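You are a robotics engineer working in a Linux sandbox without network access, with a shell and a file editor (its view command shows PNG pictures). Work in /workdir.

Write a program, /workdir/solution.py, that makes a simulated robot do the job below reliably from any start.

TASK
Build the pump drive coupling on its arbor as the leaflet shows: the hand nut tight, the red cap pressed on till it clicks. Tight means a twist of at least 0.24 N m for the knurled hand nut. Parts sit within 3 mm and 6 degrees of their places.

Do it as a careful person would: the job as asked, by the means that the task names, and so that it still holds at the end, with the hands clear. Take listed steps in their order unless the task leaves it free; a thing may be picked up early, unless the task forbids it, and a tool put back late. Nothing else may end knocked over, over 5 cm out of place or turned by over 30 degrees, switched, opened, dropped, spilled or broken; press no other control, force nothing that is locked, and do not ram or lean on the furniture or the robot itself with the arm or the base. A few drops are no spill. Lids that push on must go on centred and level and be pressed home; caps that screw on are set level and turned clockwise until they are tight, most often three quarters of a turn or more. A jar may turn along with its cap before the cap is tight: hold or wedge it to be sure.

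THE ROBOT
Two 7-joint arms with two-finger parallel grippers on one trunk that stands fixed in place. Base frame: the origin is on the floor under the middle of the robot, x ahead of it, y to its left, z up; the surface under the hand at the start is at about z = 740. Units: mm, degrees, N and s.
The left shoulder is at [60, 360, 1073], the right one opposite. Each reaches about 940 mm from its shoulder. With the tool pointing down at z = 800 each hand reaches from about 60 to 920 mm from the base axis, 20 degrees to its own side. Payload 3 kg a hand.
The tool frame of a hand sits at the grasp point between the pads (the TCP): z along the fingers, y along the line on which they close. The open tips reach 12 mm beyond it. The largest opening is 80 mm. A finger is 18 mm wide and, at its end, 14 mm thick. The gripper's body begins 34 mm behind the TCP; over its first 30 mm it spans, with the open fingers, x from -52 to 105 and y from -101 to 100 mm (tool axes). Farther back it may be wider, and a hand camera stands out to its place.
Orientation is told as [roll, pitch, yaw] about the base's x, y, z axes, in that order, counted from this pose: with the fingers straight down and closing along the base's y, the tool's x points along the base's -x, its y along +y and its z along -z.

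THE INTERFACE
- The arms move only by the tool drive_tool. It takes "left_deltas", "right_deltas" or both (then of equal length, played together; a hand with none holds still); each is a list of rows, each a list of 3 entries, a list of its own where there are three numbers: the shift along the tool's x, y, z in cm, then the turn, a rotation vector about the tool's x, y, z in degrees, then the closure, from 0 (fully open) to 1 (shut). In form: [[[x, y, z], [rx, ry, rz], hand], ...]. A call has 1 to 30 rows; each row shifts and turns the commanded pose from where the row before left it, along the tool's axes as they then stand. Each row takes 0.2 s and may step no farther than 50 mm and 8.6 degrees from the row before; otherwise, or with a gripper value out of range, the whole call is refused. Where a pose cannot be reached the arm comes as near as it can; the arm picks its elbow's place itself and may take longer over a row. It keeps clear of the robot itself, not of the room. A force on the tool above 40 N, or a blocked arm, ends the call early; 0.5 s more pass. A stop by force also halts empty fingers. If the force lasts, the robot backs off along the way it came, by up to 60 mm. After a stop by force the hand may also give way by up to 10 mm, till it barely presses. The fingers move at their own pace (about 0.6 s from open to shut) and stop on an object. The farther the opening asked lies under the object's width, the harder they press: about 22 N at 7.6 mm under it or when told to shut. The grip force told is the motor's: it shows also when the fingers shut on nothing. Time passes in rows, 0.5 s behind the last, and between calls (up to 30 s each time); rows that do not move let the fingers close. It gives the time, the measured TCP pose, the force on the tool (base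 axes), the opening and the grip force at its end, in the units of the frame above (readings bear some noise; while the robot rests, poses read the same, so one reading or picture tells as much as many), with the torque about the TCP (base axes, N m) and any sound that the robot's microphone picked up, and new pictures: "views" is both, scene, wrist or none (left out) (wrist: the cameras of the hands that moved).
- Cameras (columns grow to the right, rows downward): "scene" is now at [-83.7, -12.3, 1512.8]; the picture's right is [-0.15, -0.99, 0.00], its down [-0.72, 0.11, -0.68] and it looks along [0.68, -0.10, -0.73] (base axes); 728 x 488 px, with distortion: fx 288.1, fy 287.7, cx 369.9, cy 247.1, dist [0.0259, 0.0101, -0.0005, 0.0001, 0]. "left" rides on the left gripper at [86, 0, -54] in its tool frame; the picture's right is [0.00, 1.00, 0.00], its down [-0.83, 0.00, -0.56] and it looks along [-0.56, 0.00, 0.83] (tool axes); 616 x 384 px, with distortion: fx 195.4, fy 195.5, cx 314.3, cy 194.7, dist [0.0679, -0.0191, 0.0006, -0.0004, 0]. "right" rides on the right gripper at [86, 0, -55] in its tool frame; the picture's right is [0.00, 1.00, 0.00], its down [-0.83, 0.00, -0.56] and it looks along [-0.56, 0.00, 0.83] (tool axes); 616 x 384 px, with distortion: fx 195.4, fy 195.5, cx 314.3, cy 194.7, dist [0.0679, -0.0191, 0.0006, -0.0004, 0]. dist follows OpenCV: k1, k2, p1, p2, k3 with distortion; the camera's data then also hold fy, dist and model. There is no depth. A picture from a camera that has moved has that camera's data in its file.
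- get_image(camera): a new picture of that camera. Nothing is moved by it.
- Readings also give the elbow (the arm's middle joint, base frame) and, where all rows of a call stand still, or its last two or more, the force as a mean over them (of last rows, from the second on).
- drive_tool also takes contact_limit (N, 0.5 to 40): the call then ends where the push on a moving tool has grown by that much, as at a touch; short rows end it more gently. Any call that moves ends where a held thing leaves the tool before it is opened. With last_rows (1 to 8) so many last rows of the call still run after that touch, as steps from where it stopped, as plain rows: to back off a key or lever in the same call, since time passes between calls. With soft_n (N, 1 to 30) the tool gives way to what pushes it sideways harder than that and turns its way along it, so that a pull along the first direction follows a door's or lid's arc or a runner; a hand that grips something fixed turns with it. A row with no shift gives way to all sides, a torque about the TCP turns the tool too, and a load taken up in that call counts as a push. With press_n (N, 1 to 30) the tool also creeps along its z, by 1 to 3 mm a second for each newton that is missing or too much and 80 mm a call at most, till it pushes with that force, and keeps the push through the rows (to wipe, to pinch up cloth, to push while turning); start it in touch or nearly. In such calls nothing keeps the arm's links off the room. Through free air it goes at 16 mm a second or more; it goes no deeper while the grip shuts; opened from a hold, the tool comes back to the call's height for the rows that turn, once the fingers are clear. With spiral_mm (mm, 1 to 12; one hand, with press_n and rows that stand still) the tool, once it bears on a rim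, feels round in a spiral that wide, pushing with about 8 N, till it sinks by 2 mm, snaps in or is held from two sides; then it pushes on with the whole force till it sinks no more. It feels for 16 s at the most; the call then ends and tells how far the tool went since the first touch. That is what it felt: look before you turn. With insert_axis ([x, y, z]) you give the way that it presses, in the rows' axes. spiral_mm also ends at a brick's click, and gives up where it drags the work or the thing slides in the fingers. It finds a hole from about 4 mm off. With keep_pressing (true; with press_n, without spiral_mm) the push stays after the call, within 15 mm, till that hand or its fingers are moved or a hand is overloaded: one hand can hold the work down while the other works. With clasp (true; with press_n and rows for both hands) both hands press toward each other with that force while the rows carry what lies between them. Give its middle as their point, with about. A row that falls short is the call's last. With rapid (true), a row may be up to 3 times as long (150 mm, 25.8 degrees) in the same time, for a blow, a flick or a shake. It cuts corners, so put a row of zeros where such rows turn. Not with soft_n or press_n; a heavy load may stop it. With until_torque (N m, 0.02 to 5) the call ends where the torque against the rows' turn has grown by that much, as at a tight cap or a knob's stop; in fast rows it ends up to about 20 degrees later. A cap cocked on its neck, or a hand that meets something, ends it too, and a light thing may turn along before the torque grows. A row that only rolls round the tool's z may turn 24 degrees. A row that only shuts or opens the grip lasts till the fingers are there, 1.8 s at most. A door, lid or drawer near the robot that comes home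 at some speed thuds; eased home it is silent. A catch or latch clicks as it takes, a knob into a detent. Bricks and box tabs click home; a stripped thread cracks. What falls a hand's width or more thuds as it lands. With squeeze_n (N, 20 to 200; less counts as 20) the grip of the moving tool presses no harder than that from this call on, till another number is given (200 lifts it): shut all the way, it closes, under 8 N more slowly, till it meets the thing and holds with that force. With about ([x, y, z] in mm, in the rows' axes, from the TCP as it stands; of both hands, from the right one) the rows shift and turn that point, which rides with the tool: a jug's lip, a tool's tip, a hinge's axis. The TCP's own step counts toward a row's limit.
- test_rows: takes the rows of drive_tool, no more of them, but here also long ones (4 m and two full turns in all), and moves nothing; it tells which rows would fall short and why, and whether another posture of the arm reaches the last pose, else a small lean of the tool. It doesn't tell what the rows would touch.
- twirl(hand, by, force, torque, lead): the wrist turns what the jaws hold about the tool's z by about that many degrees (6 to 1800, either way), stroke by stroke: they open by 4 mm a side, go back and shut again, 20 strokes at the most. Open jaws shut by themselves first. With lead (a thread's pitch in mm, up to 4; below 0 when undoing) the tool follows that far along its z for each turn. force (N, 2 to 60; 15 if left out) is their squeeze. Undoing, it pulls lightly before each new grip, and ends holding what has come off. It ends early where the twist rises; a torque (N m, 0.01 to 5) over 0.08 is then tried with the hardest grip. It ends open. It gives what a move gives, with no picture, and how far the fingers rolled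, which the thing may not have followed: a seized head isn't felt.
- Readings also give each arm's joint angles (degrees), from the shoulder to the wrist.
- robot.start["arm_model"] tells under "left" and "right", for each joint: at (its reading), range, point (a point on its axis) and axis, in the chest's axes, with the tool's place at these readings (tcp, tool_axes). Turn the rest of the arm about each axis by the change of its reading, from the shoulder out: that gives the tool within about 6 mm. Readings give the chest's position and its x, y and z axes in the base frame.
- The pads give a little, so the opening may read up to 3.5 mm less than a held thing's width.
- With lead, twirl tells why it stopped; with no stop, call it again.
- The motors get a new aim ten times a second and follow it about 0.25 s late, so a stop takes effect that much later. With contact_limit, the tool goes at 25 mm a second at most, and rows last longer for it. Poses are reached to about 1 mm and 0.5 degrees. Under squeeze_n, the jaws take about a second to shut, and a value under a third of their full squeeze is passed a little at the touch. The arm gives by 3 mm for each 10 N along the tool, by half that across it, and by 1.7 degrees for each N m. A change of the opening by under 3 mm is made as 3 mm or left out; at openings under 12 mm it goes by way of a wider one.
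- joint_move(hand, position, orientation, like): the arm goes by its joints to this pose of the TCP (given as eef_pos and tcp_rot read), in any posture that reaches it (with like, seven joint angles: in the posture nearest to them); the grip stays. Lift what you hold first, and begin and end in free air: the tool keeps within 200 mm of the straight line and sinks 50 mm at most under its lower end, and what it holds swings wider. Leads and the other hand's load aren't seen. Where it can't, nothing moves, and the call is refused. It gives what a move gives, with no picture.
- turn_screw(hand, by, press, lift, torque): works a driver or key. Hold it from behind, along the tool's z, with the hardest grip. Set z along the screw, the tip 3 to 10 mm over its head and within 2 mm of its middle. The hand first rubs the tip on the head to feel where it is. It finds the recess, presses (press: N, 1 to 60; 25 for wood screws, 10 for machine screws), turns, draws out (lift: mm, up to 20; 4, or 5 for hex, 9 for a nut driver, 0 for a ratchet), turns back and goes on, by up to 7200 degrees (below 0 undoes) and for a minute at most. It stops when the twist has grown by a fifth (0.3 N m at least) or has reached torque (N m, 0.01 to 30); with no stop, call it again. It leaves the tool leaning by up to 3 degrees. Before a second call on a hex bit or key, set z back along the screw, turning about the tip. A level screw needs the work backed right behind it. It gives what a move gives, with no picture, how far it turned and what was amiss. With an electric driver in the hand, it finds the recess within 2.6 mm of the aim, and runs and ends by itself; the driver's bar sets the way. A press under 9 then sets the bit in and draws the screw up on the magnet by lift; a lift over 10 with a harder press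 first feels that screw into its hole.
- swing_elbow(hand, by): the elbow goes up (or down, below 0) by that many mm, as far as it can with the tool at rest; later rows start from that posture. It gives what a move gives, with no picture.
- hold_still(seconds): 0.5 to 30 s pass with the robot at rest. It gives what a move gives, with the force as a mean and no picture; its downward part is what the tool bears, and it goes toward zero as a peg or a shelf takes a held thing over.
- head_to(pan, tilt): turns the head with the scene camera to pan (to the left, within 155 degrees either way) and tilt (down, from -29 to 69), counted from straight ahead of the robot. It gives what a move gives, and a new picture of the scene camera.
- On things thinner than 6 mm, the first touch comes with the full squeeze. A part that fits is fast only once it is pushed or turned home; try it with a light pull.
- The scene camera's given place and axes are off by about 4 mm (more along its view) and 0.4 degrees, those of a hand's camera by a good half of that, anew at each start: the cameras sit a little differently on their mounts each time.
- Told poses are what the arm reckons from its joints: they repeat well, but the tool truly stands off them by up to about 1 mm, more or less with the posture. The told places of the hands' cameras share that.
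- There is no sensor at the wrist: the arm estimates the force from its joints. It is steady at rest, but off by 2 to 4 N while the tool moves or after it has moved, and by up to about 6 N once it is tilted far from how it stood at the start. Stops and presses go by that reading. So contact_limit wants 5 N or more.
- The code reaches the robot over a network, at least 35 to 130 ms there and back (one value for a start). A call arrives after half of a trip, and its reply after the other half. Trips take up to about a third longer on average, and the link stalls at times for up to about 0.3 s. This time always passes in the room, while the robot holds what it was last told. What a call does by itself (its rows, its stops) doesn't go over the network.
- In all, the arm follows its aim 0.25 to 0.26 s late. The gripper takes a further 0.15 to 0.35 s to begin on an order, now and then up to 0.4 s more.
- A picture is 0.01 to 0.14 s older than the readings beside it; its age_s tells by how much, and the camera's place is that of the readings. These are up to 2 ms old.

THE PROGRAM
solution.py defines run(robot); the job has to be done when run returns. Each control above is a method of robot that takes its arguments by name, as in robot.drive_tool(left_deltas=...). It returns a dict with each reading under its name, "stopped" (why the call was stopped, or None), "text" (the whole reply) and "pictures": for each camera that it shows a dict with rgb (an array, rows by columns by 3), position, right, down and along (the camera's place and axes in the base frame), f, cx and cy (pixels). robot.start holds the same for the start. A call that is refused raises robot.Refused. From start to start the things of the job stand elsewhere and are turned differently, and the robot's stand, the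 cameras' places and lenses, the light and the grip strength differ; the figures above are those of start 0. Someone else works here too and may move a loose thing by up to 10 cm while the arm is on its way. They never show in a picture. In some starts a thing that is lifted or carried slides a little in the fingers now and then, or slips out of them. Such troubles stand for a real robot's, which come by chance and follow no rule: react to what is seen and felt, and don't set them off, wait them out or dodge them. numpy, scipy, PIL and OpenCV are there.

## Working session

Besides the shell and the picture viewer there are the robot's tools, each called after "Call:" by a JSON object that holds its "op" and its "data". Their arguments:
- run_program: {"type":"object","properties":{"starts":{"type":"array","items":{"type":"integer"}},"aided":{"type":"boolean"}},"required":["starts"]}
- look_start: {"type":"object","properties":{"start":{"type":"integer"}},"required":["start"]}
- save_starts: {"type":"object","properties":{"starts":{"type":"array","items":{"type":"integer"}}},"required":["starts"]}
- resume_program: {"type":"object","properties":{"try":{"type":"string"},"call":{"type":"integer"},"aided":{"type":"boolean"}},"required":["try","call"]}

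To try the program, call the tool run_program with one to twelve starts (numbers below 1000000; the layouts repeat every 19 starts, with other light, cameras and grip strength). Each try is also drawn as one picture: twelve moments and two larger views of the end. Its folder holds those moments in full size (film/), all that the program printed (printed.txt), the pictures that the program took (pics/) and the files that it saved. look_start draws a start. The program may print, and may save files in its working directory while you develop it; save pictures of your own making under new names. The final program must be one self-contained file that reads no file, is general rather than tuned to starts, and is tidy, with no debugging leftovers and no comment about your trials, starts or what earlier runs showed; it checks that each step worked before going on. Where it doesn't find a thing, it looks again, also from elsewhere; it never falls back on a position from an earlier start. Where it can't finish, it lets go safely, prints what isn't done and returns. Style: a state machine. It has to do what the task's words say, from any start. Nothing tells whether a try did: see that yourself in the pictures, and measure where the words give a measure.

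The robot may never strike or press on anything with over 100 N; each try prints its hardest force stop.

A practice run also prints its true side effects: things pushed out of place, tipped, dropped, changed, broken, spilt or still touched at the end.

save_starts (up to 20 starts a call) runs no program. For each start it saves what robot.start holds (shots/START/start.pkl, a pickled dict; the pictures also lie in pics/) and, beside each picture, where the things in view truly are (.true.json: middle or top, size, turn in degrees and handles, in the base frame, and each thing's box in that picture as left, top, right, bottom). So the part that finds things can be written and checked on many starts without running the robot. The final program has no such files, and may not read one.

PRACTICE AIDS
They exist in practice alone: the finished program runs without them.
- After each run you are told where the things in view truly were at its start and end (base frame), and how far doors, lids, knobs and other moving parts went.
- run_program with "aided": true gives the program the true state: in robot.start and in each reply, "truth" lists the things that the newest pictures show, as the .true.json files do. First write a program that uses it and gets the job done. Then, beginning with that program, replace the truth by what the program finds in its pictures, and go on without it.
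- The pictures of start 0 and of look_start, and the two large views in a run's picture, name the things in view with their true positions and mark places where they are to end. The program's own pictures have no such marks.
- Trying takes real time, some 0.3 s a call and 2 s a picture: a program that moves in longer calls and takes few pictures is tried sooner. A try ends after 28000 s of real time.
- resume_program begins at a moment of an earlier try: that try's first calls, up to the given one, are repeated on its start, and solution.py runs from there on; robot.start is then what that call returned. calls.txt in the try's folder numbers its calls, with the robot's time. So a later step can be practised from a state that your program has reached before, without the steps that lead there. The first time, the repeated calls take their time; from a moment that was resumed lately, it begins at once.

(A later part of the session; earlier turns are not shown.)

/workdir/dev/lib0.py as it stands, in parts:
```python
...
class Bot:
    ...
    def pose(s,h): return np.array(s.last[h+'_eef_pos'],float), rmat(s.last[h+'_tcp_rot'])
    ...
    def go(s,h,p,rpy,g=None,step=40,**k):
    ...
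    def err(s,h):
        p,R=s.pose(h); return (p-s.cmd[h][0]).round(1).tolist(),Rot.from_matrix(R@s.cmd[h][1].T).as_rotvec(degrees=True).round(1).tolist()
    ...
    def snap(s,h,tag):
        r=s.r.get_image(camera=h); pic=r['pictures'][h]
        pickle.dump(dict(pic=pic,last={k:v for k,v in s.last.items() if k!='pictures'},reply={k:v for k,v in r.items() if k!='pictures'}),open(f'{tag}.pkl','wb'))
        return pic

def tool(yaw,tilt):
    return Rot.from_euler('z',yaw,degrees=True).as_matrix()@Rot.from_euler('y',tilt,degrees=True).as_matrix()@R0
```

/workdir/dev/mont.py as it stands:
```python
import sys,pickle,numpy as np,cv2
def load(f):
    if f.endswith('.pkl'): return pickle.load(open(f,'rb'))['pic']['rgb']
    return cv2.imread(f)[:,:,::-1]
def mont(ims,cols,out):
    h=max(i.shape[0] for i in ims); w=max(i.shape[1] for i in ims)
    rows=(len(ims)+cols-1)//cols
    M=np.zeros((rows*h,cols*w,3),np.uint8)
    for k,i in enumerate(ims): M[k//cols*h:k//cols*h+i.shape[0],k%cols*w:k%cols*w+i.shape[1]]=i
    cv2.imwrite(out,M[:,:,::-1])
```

Call:
{"op": "run_program", "data": {"starts": [0]}}

```text
start 0: the program ran to its end; ended at 84 s after 78 calls; force stops 0; side effects: none; picture: runs/004_start0/film.png
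truly, at the start (base frame, mm): drive pin middle [761.0, -117.0, 762.0], turned -132.0 degrees; coupling bush middle [554.0, -218.0, 757.0], turned 105.0 degrees; drive pin middle [662.0, 15.0, 762.0], turned -90.0 degrees; coupling bush middle [749.0, -57.0, 757.0], turned 65.0 degrees; drive pin middle [627.0, 174.0, 762.0], turned -58.0 degrees; coupling bush middle [827.0, -422.0, 757.0], turned -90.0 degrees; drive pin middle [464.0, -88.0, 762.0], turned -160.0 degrees; coupling bush middle [486.0, -396.0, 757.0], turned -148.0 degrees; square-bore drive hub middle [557.0, 62.0, 753.0], turned 66.0 degrees; spacer collar middle [639.0, 235.0, 745.0], turned 168.0 degrees; pump-side hub middle [682.0, -439.0, 756.0], turned -179.0 degrees; thrust washer middle [642.0, -346.0, 754.0], turned -85.0 degrees; knurled hand nut middle [661.0, -275.0, 748.0], turned 8.0 degrees; thread guard cap middle [785.0, 229.0, 747.0], turned -105.0 degrees; washer stand middle [642.0, -346.0, 746.0], turned -85.0 degrees; pin rack middle [725.0, 140.0, 750.0], turned -90.0 degrees
truly, at the end (base frame, mm): drive pin middle [761.0, -117.0, 762.0], turned -132.0 degrees; coupling bush middle [554.0, -218.0, 757.0], turned 105.0 degrees; drive pin middle [662.0, 15.0, 762.0], turned -90.0 degrees; coupling bush middle [749.0, -57.0, 757.0], turned 65.0 degrees; drive pin middle [627.0, 174.0, 762.0], turned -58.0 degrees; coupling bush middle [827.0, -422.0, 757.0], turned -90.0 degrees; drive pin middle [464.0, -88.0, 762.0], turned -160.0 degrees; coupling bush middle [486.0, -396.0, 757.0], turned -148.0 degrees; square-bore drive hub middle [557.0, 62.0, 753.0], turned 66.0 degrees; spacer collar middle [639.0, 235.0, 745.0], turned 168.0 degrees; pump-side hub middle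 [682.0, -439.0, 756.0], turned -179.0 degrees; thrust washer middle [642.0, -346.0, 754.0], turned -85.0 degrees; knurled hand nut middle [661.0, -275.0, 748.0], turned 8.0 degrees; pin rack middle [725.0, 140.0, 750.0], turned -90.0 degrees; washer stand middle [642.0, -346.0, 746.0], turned -85.0 degrees; inlet dust cap middle [565.0, 460.0, 748.0], turned -90.0 degrees
0.3, 0.0], [0.0, 0.1, -0.1]) [0.4, -0.3, 0.3] [1.1, -0.1, -0.8] [0.9, -0.2, -0.7]
20 4 [-0.3, -0.3, 0.6] ([0.4, -0.3, 0.5], [0.0, 0.1, -0.1]) [0.4, -0.4, 0.2] [0.7, 0.3, 0.6] [0.4, 0.2, 0.5]
5 40 [0.5, -0.6, 0.5] ([0.2, -0.3, 0.5], [0.0, 0.1, -0.1]) [0.2, -0.3, 0.8] [-0.6, 0.8, -0.2] [-0.7, 0.8, -0.1]
5 40 [0.5, -0.4, 0.2] ([0.4, -0.3, 0.4], [0.0, 0.1, -0.1]) [0.4, -0.5, 0.3] [-1.0, 1.6, -0.6] [-1.0, 1.5, -0.9]
5 40 [0.2, -0.6, -0.1] ([0.3, -0.5, 0.0], [0.0, 0.1, -0.1]) [0.3, -0.4, 0.1] [-0.9, 0.0, -1.0] [-0.8, -0.1, -1.1]
5 40 [0.3, -0.3, 0.3] ([0.5, -0.1, 0.1], [0.0, 0.1, -0.1]) [0.6, -0.1, 0.4] [0.4, -0.4, 0.7] [0.5, -0.4, 0.7]
5 1 [0.5, -0.4, 0.0] ([0.5, -0.3, 0.1], [0.0, 0.1, -0.1]) [0.6, -0.3, 0.3] [0.0, 1.4, -0.1] [0.0, 1.3, -0.1]
5 1 [0.3, -0.3, 0.5] ([0.4, -0.5, 0.2], [0.0, 0.1, -0.1]) [0.5, -0.4, 0.3] [0.0, 0.4, -1.6] [0.1, 0.5, -1.8]
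5 1 [0.5, -0.5, 0.6] ([0.4, -0.3, 0.2], [0.0, 0.1, -0.1]) [0.5, -0.3, 0.4] [0.9, 0.6, 1.2] [1.0, 0.5, 1.3]
5 1 [0.3, -0.5, 0.5] ([0.1, -0.5, 0.1], [0.0, 0.1, -0.1]) [0.2, -0.5, 0.3] [0.0, 1.7, -0.2] [0.1, 1.7, -0.4]
2 40 [0.1, -0.6, 0.4] ([0.1, -0.4, 0.0], [0.0, 0.1, -0.1]) [0.2, -0.4, 0.3] [-1.4, 0.3, -0.5] [-1.4, 0.3, -0.6]
2 40 [0.2, -0.5, 0.6] ([0.3, -0.4, 0.2], [0.0, 0.1, -0.1]) [0.3, -0.5, 0.4] [0.2, 2.3, -1.8] [0.3, 2.1, -1.7]
2 40 [0.3, -0.8, 0.5] ([0.3, -0.8, 0.1], [0.0, 0.1, -0.1]) [0.3, -0.8, 0.3] [-0.4, 1.3, -1.1] [-0.3, 1.1, -1.1]
2 40 [0.3, -0.6, 0.5] ([0.2, -0.7, 0.2], [0.0, 0.1, -0.1]) [0.3, -0.7, 0.4] [-2.2, 0.8, -0.9] [-2.1, 0.7, -0.9]
up ([0.3, -0.7, -0.3], [0.0, 0.1, -0.1])
up ([0.2, -0.9, 0.2], [0.0, 0.1, -0.1])
up ([0.3, -0.6, 0.5], [0.0, 0.1, -0.1])
up ([0.3, -0.6, -0.3], [0.0, 0.1, -0.1])
up ([0.2, -0.8, 0.3], [0.0, 0.1, -0.1])
up ([0.3, -0.5, 0.6], [0.0, 0.1, -0.1])
right hand would fall short: row 1 (row 1: the arm is stretched; short by 375.0 mm and 0.0 degrees; no clear posture reaches the last pose from here)
{'stopped': None, 'text': 'every row is in reach', 'every row is in reach': '', 'pictures': {}}
{'stopped': None, 'text': 'right hand would fall short: row 2 (row 2: joint 7 at its end (1 is at the shoulder); short by 0.0 mm and 42.0 degrees; another posture of the arm reaches the last pose)', 'right hand would fall short': 'row 2 (row 2: joint 7 at its end (1 is at the shoulder); short by 0.0 mm and 42.0 degrees; another posture of the arm reaches the last pose)', 'pictures': {}}
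 t 73.4 [500.2, -100.3, 949.9] [0.3, 0.3, -90.4] F [0.1, 1.3, -0.3] T [-0.14, -0.07, -0.17] w 80.2 0.0
```

```bash
cd /workdir; d=$(ls -d runs/* | tail -1); head -30 $d/printed.txt | cut -c1-700;  python3 -c "
import sys; sys.path.insert(0,'dev')
from mont import *
mont([cv2.resize(load('$d/'+n+'.pkl')[::-1,::-1][0:200,200:420],None,fx=2.5,fy=2.5,interpolation=cv2.INTER_CUBIC) for n in ('side','side1','side2')],3,'/tmp/a.png')"
```

```text
([0.3, 0.1, -0.3], [-0.1, 0.2, -0.1])
20 40 [0.1, 0.0, -0.2] ([0.2, 0.1, 1.0], [0.0, 0.1, -0.1]) [0.2, -0.2, 0.6] [0.1, 0.3, -0.2] [-0.1, 0.0, -1.3]
20 40 [0.4, -0.5, -0.1] ([0.4, -0.2, 0.5], [0.0, 0.1, -0.1]) [0.3, -0.3, 0.4] [0.0, 1.3, -0.5] [0.2, 1.5, -1.2]
20 40 [0.7, -0.5, -0.2] ([0.6, -0.3, -0.1], [0.0, 0.1, -0.1]) [0.5, -0.3, 0.0] [-0.4, 2.1, -0.9] [-0.2, 2.0, -1.3]
20 40 [-0.3, -0.4, 0.5] ([-0.4, -0.1, 0.7], [0.0, 0.1, -0.1]) [-0.4, -0.2, 0.6] [1.3, 0.1, -1.9] [1.3, 0.2, -1.9]
20 4 [-0.4, -0.4, -0.3] ([0.3, -0.5, -0.1], [0.0, 0.1, -0.1]) [0.4, -0.5, 0.2] [0.8, -0.3, -1.8] [0.9, -0.5, -1.8]
20 4 [0.5, -0.5, -0.3] ([0.0, -0.4, 0.5], [0.0, 0.1, -0.1]) [-0.1, -0.3, 0.3] [-2.2, 0.5, -0.4] [-2.4, 0.4, -0.6]
20 4 [-0.1, -0.3, 0.2] ([0.3, -0.3, 0.0], [0.0, 0.1, -0.1]) [0.4, -0.3, 0.3] [1.1, -0.1, -0.8] [0.9, -0.2, -0.7]
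20 4 [-0.3, -0.3, 0.6] ([0.4, -0.3, 0.5], [0.0, 0.1, -0.1]) [0.4, -0.4, 0.2] [0.7, 0.3, 0.6] [0.4, 0.2, 0.5]
5 40 [0.5, -0.6, 0.5] ([0.2, -0.3, 0.5], [0.0, 0.1, -0.1]) [0.2, -0.3, 0.8] [-0.6, 0.8, -0.2] [-0.7, 0.8, -0.1]
5 40 [0.5, -0.4, 0.2] ([0.4, -0.3, 0.4], [0.0, 0.1, -0.1]) [0.4, -0.5, 0.3] [-1.0, 1.6, -0.6] [-1.0, 1.5, -0.9]
5 40 [0.2, -0.6, -0.1] ([0.3, -0.5, 0.0], [0.0, 0.1, -0.1]) [0.3, -0.4, 0.1] [-0.9, 0.0, -1.0] [-0.8, -0.1, -1.1]
5 40 [0.3, -0.3, 0.3] ([0.5, -0.1, 0.1], [0.0, 0.1, -0.1]) [0.6, -0.1, 0.4] [0.4, -0.4, 0.7] [0.5, -0.4, 0.7]
5 1 [0.5, -0.4, 0.0] ([0.5, -0.3, 0.1], [0.0, 0.1, -0.1]) [0.6, -0.3, 0.3] [0.0, 1.4, -0.1] [0.0, 1.3, -0.1]
5 1 [0.3, -0.3, 0.5] ([0.4, -0.5, 0.2], [0.0, 0.1, -0.1]) [0.5, -0.4, 0.3] [0.0, 0.4, -1.6] [0.1, 0.5, -1.8]
5 1 [0.5, -0.5, 0.6] ([0.4, -0.3, 0.2], [0.0, 0.1, -0.1]) [0.5, -0.3, 0.4] [0.9, 0.6, 1.2] [1.0, 0.5, 1.3]
5 1 [0.3, -0.5, 0.5] ([0.1, -0.5, 0.1], [0.0, 0.1, -0.1]) [0.2, -0.5, 0.3] [0.0, 1.7, -0.2] [0.1, 1.7, -0.4]
2 40 [0.1, -0.6, 0.4] ([0.1, -0.4, 0.0], [0.0, 0.1, -0.1]) [0.2, -0.4, 0.3] [-1.4, 0.3, -0.5] [-1.4, 0.3, -0.6]
2 40 [0.2, -0.5, 0.6] ([0.3, -0.4, 0.2], [0.0, 0.1, -0.1]) [0.3, -0.5, 0.4] [0.2, 2.3, -1.8] [0.3, 2.1, -1.7]
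2 40 [0.3, -0.8, 0.5] ([0.3, -0.8, 0.1], [0.0, 0.1, -0.1]) [0.3, -0.8, 0.3] [-0.4, 1.3, -1.1] [-0.3, 1.1, -1.1]
2 40 [0.3, -0.6, 0.5] ([0.2, -0.7, 0.2], [0.0, 0.1, -0.1]) [0.3, -0.7, 0.4] [-2.2, 0.8, -0.9] [-2.1, 0.7, -0.9]
up ([0.3, -0.7, -0.3], [0.0, 0.1, -0.1])
up ([0.2, -0.9, 0.2], [0.0, 0.1, -0.1])
up ([0.3, -0.6, 0.5], [0.0, 0.1, -0.1])
up ([0.3, -0.6, -0.3], [0.0, 0.1, -0.1])
up ([0.2, -0.8, 0.3], [0.0, 0.1, -0.1])
up ([0.3, -0.5, 0.6], [0.0, 0.1, -0.1])
right hand would fall short: row 1 (row 1: the arm is stretched; short by 375.0 mm and 0.0 degrees; no clear posture reaches the last pose from here)
{'stopped': None, 'text': 'every row is in reach', 'every row is in reach': '', 'pictures': {}}
{'stopped': None, 'text': 'right hand would fall short: row 2 (row 2: joint 7 at its end (1 is at the shoulder); short by 0.0 mm and 42.0 degrees; another posture of the arm reaches the last pose)', 'right hand would fall short': 'row 2 (row 2: joint 7 at its end (1 is at the shoulder); short by 0.0 mm and 42.0 degrees; another posture of the arm reaches the last pose)', 'pictures': {}}
```

View /tmp/a.png

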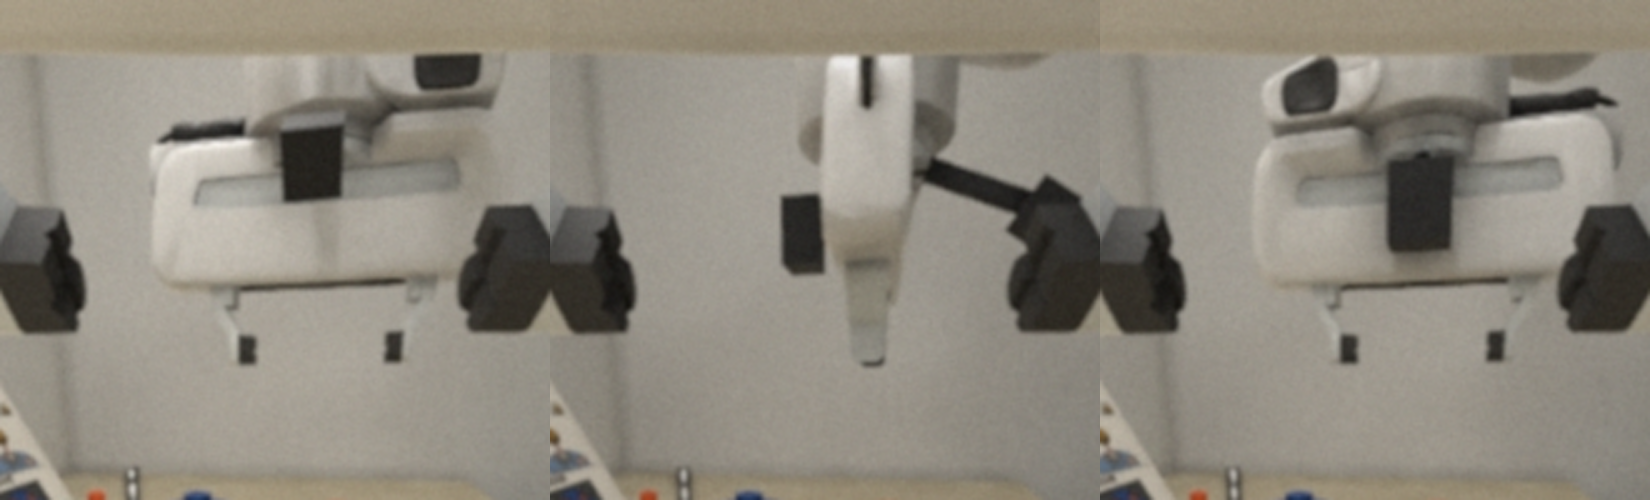

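```bash
cd /workdir; cat > dev/truth.py <<'E'
import json
def things(s):
    T={}
    for c in ['scene','left','right']:
        for t in json.load(open(f'/workdir/shots/{s}/pics/000_{c}.true.json'))['things']:
            T[(t['name'],tuple(t['centre']))]=t
    return list(T.values())
E
python3 -c "
import sys; sys.path.insert(0,'dev')
from truth import *; import numpy as np,pickle
for s in range(19):
    T=things(s); o=[]
    for t in T:
        x,y,_=t['centre']; d=np.hypot(x-60,360-abs(y))
        if d>765 and 'rack' not in t['name']: o.append((t['name'][-6:],int(x),int(y),int(d)))
    st=pickle.load(open(f'shots/{s}/start.pkl','rb'))
    print(s,[t['centre'][:2] for t in T if 'rack' in t['name']],st['chest position'],st['pictures']['scene']['f'],st['pictures']['left']['f'],st['pictures']['left']['rgb'].shape[:2],o)
"
```

```text
0 [[725.0, 140.0]] [-0.1, -0.0, 1073.1] 288.1 195.4 (384, 616) [('g bush', 827, -422, 769)]
1 [[725.0, 290.0]] [-0.1, -0.0, 1073.2] 274.7 195.4 (384, 616) [('g bush', 765, 42, 773)]
2 [[725.0, 190.0]] [-0.1, 0.1, 1073.0] 329.5 195.4 (384, 616) [('ve pin', 756, 13, 777), ('ve pin', 788, 124, 765), ('ve hub', 836, 267, 781)]
3 [[775.0, 190.0]] [-0.1, -0.0, 1073.2] 338.7 195.4 (384, 616) []
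4 [[725.0, 340.0]] [-0.0, 0.0, 1073.2] 289.0 195.4 (384, 616) [('g bush', 757, 24, 773)]
5 [[725.0, 240.0]] [0.1, 0.2, 1073.0] 319.1 195.4 (384, 616) []
6 [[725.0, 190.0]] [0.0, -0.0, 1073.0] 328.2 195.4 (384, 616) [('ve pin', 765, 6, 788), ('ve pin', 822, 208, 777)]
7 [[725.0, 340.0]] [-0.2, -0.1, 1073.1] 283.1 195.4 (384, 616) [('g bush', 789, 30, 800), ('ve pin', 776, 74, 771)]
8 [[725.0, 190.0]] [0.1, 0.1, 1073.0] 313.2 195.4 (384, 616) [('ve pin', 892, 210, 845), ('g bush', 781, -26, 794)]
9 [] [-0.1, -0.1, 1073.2] 333.0 195.4 (384, 616) [('g bush', 770, -59, 771), ('g bush', 857, -341, 797), ('nd nut', 824, -173, 786)]
10 [[725.0, 140.0]] [0.0, 0.1, 1072.9] 300.4 195.4 (384, 616) [('ve pin', 768, -44, 775)]
11 [] [-0.1, -0.1, 1072.8] 309.1 195.4 (384, 616) []
12 [[725.0, 240.0]] [0.0, -0.1, 1072.9] 277.8 195.4 (384, 616) [('g bush', 769, 14, 788), ('g bush', 883, -338, 823), ('collar', 840, 255, 787)]
13 [[775.0, 190.0]] [0.0, 0.1, 1073.1] 339.1 195.4 (384, 616) [('g bush', 836, -330, 776), ('ve pin', 944, 265, 889), ('g bush', 856, -451, 801), ('nd nut', 798, -49, 800), ('rd cap', 847, 76, 836)]
14 [[725.0, 290.0]] [0.3, -0.1, 1073.0] 364.0 195.4 (384, 616) [('ve pin', 764, 24, 780), ('rd cap', 777, 78, 770)]
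15 [] [-0.2, -0.0, 1073.0] 312.2 195.4 (384, 616) [('g bush', 947, -373, 887)]
16 [] [0.1, 0.0, 1072.9] 273.8 195.4 (384, 616) [('ve pin', 792, 38, 799), ('g bush', 820, -138, 791), ('rd cap', 837, 338, 777)]
17 [[725.0, 340.0]] [0.1, -0.0, 1073.1] 296.6 195.4 (384, 616) [('ve pin', 763, 58, 765), ('nd nut', 834, -306, 775)]
18 [[775.0, 240.0]] [-0.1, -0.0, 1073.0] 315.1 195.4 (384, 616) [('ve pin', 770, 66, 768), ('g bush', 762, 26, 777), ('g bush', 886, -396, 826), ('ve hub', 889, 323, 829)]
```

```bash
cd /workdir; cat > dev/e4.py <<'E'
RACK={9:None}
def run(robot):
    b=Bot(robot)
    T=robot.start['truth']
    pickle.dump(T,open('truth.pkl','wb'))
    S={'left':1,'right':-1}
    def view(h,p,R,tag):
        b.go(h,p,R,rest=2); b.snap(h,tag)
        if np.abs(b.err(h)[0]).max()>2: print('short',tag,b.err(h)); b.cmd[h]=b.pose(h)
    for h in S: b.go(h,[420,S[h]*400,1000],tool(0,0))
    rack=None
    for h in S:
        for i,(x,y) in enumerate([(486,330),(486,90),(720,90),(720,330)]):
            view(h,[x,S[h]*y,950],tool(0,0),f'sv_{h}_{i}')
        b.go(h,[420,S[h]*400,1000],tool(0,0))
    for t in b.last['truth']+T:
        if t['name']=='pin rack': rack=t['centre']
    if rack is None: rack=[725,140]
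    ax,ay=rack[0]-85,rack[1]-255
    print(ax,ay)
    for h in S:
        s=S[h]
        for i,(yaw,tilt,dx,z) in enumerate([(0,0,0,905),(90,0,0,905),(180,0,0,905),(150,45,0,905)]):
            if i==0: b.go(h,[ax,ay,950],tool(0,0))
            view(h,[ax+dx,ay,z],tool(-s*yaw,tilt),f'cal_{h}_{i}')
        b.go(h,[ax,ay,950],tool(-s*90,0)); b.go(h,[ax,ay,950],tool(0,0))
        for k,t in enumerate(T):
            x,y,_=t['centre']; top=t['foot_top_z'][1]
            if t['name'] in('pin rack','washer stand','inlet dust cap') or (y>0)!=(s>0) or np.hypot(x-60,abs(y)-360)>720 or x>700: continue
            near=np.hypot(x-ax,y-ay)<150
            b.go(h,[x+60,y,920],tool(0,0))
            view(h,[x+60,y,900 if near else 830],tool(0,0),f'top_{h}_{k}')
            view(h,[x,y,900 if near else 810],tool(0,0),f'pre_{h}_{k}')
            b.go(h,[x,y,920],tool(0,0))
        b.go(h,[420,S[h]*400,1000],tool(0,0))
E
cat dev/lib0.py dev/e4.py > solution.py
```

```text
(no output)
```

Call:
{"op": "run_program", "data": {"starts": [15,12,4,13], "aided": true}}

```text
start 15: the program ran to its end; ended at 114 s after 92 calls; force stops 0; side effects: none; picture: runs/005_start15/film.png
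truly, at the start (base frame, mm): drive pin middle [792.0, 210.0, 762.0], turned 116.0 degrees; coupling bush middle [947.0, -373.0, 757.0], turned 55.0 degrees; drive pin middle [599.0, 58.0, 762.0], turned 175.0 degrees; coupling bush middle [772.0, -88.0, 757.0], turned -95.0 degrees; drive pin middle [658.0, 37.0, 762.0], turned 34.0 degrees; coupling bush middle [782.0, -398.0, 757.0], turned 39.0 degrees; drive pin middle [621.0, 210.0, 762.0], turned 173.0 degrees; coupling bush middle [633.0, -304.0, 757.0], turned -100.0 degrees; square-bore drive hub middle [430.0, 45.0, 753.0], turned -76.0 degrees; spacer collar middle [427.0, 156.0, 745.0], turned -160.0 degrees; pump-side hub middle [487.0, -281.0, 756.0], turned -149.0 degrees; thrust washer middle [578.0, -457.0, 754.0], turned -85.0 degrees; knurled hand nut middle [760.0, -160.0, 748.0], turned -105.0 degrees; thread guard cap middle [783.0, 140.0, 747.0], turned -88.0 degrees; washer stand middle [578.0, -457.0, 746.0], turned -85.0 degrees; inlet dust cap middle [565.0, 460.0, 748.0], turned -90.0 degrees
truly, at the end (base frame, mm): drive pin middle [792.0, 210.0, 762.0], turned 116.0 degrees; coupling bush middle [947.0, -373.0, 757.0], turned 55.0 degrees; drive pin middle [599.0, 58.0, 762.0], turned 175.0 degrees; coupling bush middle [772.0, -88.0, 757.0], turned -95.0 degrees; drive pin middle [658.0, 37.0, 762.0], turned 34.0 degrees; coupling bush middle [782.0, -398.0, 757.0], turned 39.0 degrees; drive pin middle [621.0, 210.0, 762.0], turned 173.0 degrees; coupling bush middle [633.0, -304.0, 757.0], turned -100.0 degrees; square-bore drive hub middle [430.0, 45.0, 753.0], turned -76.0 degrees; spacer collar middle [427.0, 156.0, 745.0], turned -160.0 degrees; pump-side hub middle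 [487.0, -281.0, 756.0], turned -149.0 degrees; thrust washer middle [578.0, -457.0, 754.0], turned -85.0 degrees; knurled hand nut middle [760.0, -160.0, 748.0], turned -105.0 degrees; thread guard cap middle [783.0, 140.0, 747.0], turned -88.0 degrees; inlet dust cap middle [565.0, 460.0, 748.0], turned -90.0 degrees; washer stand middle [578.0, -457.0, 746.0], turned -85.0 degrees
640 -115

start 12: the program ran to its end; ended at 110 s after 86 calls; force stops 0; side effects: none; picture: runs/005_start12/film.png
truly, at the start (base frame, mm): drive pin middle [530.0, 139.0, 762.0], turned 31.0 degrees; coupling bush middle [769.0, 14.0, 757.0], turned -113.0 degrees; drive pin middle [663.0, 320.0, 762.0], turned 142.0 degrees; coupling bush middle [706.0, -284.0, 757.0], turned 126.0 degrees; drive pin middle [669.0, -103.0, 762.0], turned -137.0 degrees; coupling bush middle [883.0, -338.0, 757.0], turned -160.0 degrees; drive pin middle [770.0, 335.0, 762.0], turned -8.0 degrees; coupling bush middle [781.0, -288.0, 757.0], turned -108.0 degrees; square-bore drive hub middle [466.0, 15.0, 753.0], turned 65.0 degrees; spacer collar middle [840.0, 255.0, 745.0], turned 27.0 degrees; pump-side hub middle [602.0, -198.0, 756.0], turned 31.0 degrees; thrust washer middle [506.0, -327.0, 754.0], turned -68.0 degrees; knurled hand nut middle [735.0, -152.0, 748.0], turned -122.0 degrees; thread guard cap middle [647.0, 149.0, 747.0], turned 102.0 degrees; pin rack middle [725.0, 240.0, 750.0], turned -90.0 degrees; washer stand middle [506.0, -327.0, 746.0], turned -68.0 degrees
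truly, at the end (base frame, mm): drive pin middle [530.0, 139.0, 762.0], turned 31.0 degrees; coupling bush middle [769.0, 14.0, 757.0], turned -113.0 degrees; drive pin middle [663.0, 320.0, 762.0], turned 142.0 degrees; coupling bush middle [706.0, -284.0, 757.0], turned 126.0 degrees; drive pin middle [669.0, -103.0, 762.0], turned -137.0 degrees; coupling bush middle [883.0, -338.0, 757.0], turned -160.0 degrees; drive pin middle [770.0, 335.0, 762.0], turned -8.0 degrees; coupling bush middle [781.0, -288.0, 757.0], turned -108.0 degrees; square-bore drive hub middle [466.0, 15.0, 753.0], turned 65.0 degrees; spacer collar middle [840.0, 255.0, 745.0], turned 27.0 degrees; pump-side hub middle [602.0, -198.0, 756.0], turned 31.0 degrees; thrust washer middle [506.0, -327.0, 754.0], turned -68.0 degrees; knurled hand nut middle [735.0, -152.0, 748.0], turned -122.0 degrees; thread guard cap middle [647.0, 149.0, 747.0], turned 102.0 degrees; washer stand middle [506.0, -327.0, 746.0], turned -68.0 degrees; inlet dust cap middle [565.0, 560.0, 748.0], turned -90.0 degrees
640.0 -15.0

start 4: the program ran to its end; ended at 139 s after 110 calls; force stops 0; side effects: none; picture: runs/005_start4/film.png
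truly, at the start (base frame, mm): drive pin middle [719.0, 180.0, 762.0], turned -37.0 degrees; coupling bush middle [572.0, -118.0, 757.0], turned -76.0 degrees; drive pin middle [750.0, 131.0, 762.0], turned 53.0 degrees; coupling bush middle [539.0, -266.0, 757.0], turned 163.0 degrees; drive pin middle [658.0, 387.0, 762.0], turned 76.0 degrees; coupling bush middle [757.0, 24.0, 757.0], turned 164.0 degrees; drive pin middle [504.0, 196.0, 762.0], turned 38.0 degrees; coupling bush middle [673.0, -108.0, 757.0], turned -180.0 degrees; square-bore drive hub middle [424.0, 341.0, 753.0], turned 13.0 degrees; spacer collar middle [664.0, 475.0, 745.0], turned 152.0 degrees; pump-side hub middle [449.0, 70.0, 756.0], turned 163.0 degrees; thrust washer middle [649.0, -250.0, 754.0], turned -92.0 degrees; knurled hand nut middle [499.0, -75.0, 748.0], turned 156.0 degrees; thread guard cap middle [668.0, 344.0, 747.0], turned 13.0 degrees; washer stand middle [649.0, -250.0, 746.0], turned -92.0 degrees; pin rack middle [725.0, 340.0, 750.0], turned -90.0 degrees
truly, at the end (base frame, mm): drive pin middle [719.0, 180.0, 762.0], turned -37.0 degrees; coupling bush middle [572.0, -118.0, 757.0], turned -76.0 degrees; drive pin middle [750.0, 131.0, 762.0], turned 53.0 degrees; coupling bush middle [539.0, -266.0, 757.0], turned 163.0 degrees; drive pin middle [658.0, 387.0, 762.0], turned 76.0 degrees; coupling bush middle [757.0, 24.0, 757.0], turned 164.0 degrees; drive pin middle [504.0, 196.0, 762.0], turned 38.0 degrees; coupling bush middle [673.0, -108.0, 757.0], turned -180.0 degrees; square-bore drive hub middle [424.0, 341.0, 753.0], turned 13.0 degrees; spacer collar middle [664.0, 475.0, 745.0], turned 152.0 degrees; pump-side hub middle [449.0, 70.0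, 756.0], turned 163.0 degrees; thrust washer middle [649.0, -250.0, 754.0], turned -92.0 degrees; knurled hand nut middle [499.0, -75.0, 748.0], turned 156.0 degrees; thread guard cap middle [668.0, 344.0, 747.0], turned 13.0 degrees; washer stand middle [649.0, -250.0, 746.0], turned -92.0 degrees; inlet dust cap middle [565.0, 660.0, 748.0], turned -90.0 degrees
640.0 85.0

start 13: the program ran to its end; ended at 105 s after 80 calls; force stops 0; side effects: none; picture: runs/005_start13/film.png
truly, at the start (base frame, mm): drive pin middle [604.0, 165.0, 762.0], turned -94.0 degrees; coupling bush middle [652.0, -508.0, 757.0], turned 112.0 degrees; drive pin middle [724.0, 254.0, 762.0], turned -11.0 degrees; coupling bush middle [836.0, -330.0, 757.0], turned -161.0 degrees; drive pin middle [703.0, 51.0, 762.0], turned 105.0 degrees; coupling bush middle [663.0, -424.0, 757.0], turned 119.0 degrees; drive pin middle [944.0, 265.0, 762.0], turned 176.0 degrees; coupling bush middle [856.0, -451.0, 757.0], turned -130.0 degrees; square-bore drive hub middle [521.0, 38.0, 753.0], turned 163.0 degrees; spacer collar middle [686.0, 386.0, 745.0], turned 132.0 degrees; pump-side hub middle [740.0, -214.0, 756.0], turned -129.0 degrees; thrust washer middle [498.0, -351.0, 754.0], turned -74.0 degrees; knurled hand nut middle [798.0, -49.0, 748.0], turned 24.0 degrees; thread guard cap middle [847.0, 76.0, 747.0], turned 50.0 degrees; pin rack middle [775.0, 190.0, 750.0], turned -90.0 degrees; washer stand middle [498.0, -351.0, 746.0], turned -74.0 degrees
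truly, at the end (base frame, mm): drive pin middle [604.0, 165.0, 762.0], turned -94.0 degrees; coupling bush middle [652.0, -508.0, 757.0], turned 112.0 degrees; drive pin middle [724.0, 254.0, 762.0], turned -11.0 degrees; coupling bush middle [836.0, -330.0, 757.0], turned -161.0 degrees; drive pin middle [703.0, 51.0, 762.0], turned 105.0 degrees; coupling bush middle [663.0, -424.0, 757.0], turned 119.0 degrees; drive pin middle [944.0, 265.0, 762.0], turned 176.0 degrees; coupling bush middle [856.0, -451.0, 757.0], turned -130.0 degrees; square-bore drive hub middle [521.0, 38.0, 753.0], turned 163.0 degrees; spacer collar middle [686.0, 386.0, 745.0], turned 132.0 degrees; pump-side hub middle [740.0, -214.0, 756.0], turned -129.0 degrees; thrust washer middle [498.0, -351.0, 754.0], turned -74.0 degrees; knurled hand nut middle [798.0, -49.0, 748.0], turned 24.0 degrees; thread guard cap middle [847.0, 76.0, 747.0], turned 50.0 degrees; washer stand middle [498.0, -351.0, 746.0], turned -74.0 degrees; inlet dust cap middle [615.0, 510.0, 748.0], turned -90.0 degrees
690.0 -65.0
```

```bash
cd /workdir; for d in $(ls -d runs/* | tail -4); do echo $d; cat $d/printed.txt | cut -c1-200; done
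```

```text
runs/005_start12
640.0 -15.0
runs/005_start13
690.0 -65.0
runs/005_start15
640 -115
runs/005_start4
640.0 85.0
```

```bash
cd /workdir; python3 -c "
import sys; sys.path.insert(0,'dev')
from mont import *
d='runs/005_start15/'
a=[load(d+f'sv_{h}_{i}.pkl')[::-1,::-1] for h,i in (('left',3),('right',3),('left',1),('right',0))]
d='runs/005_start12/'
a+=[load(d+f'cal_{h}_{i}.pkl')[::-1,::-1] for h,i in (('left',1),('right',3))]
mont(a,2,'/tmp/a.png')"
```

```text
(no output)
```

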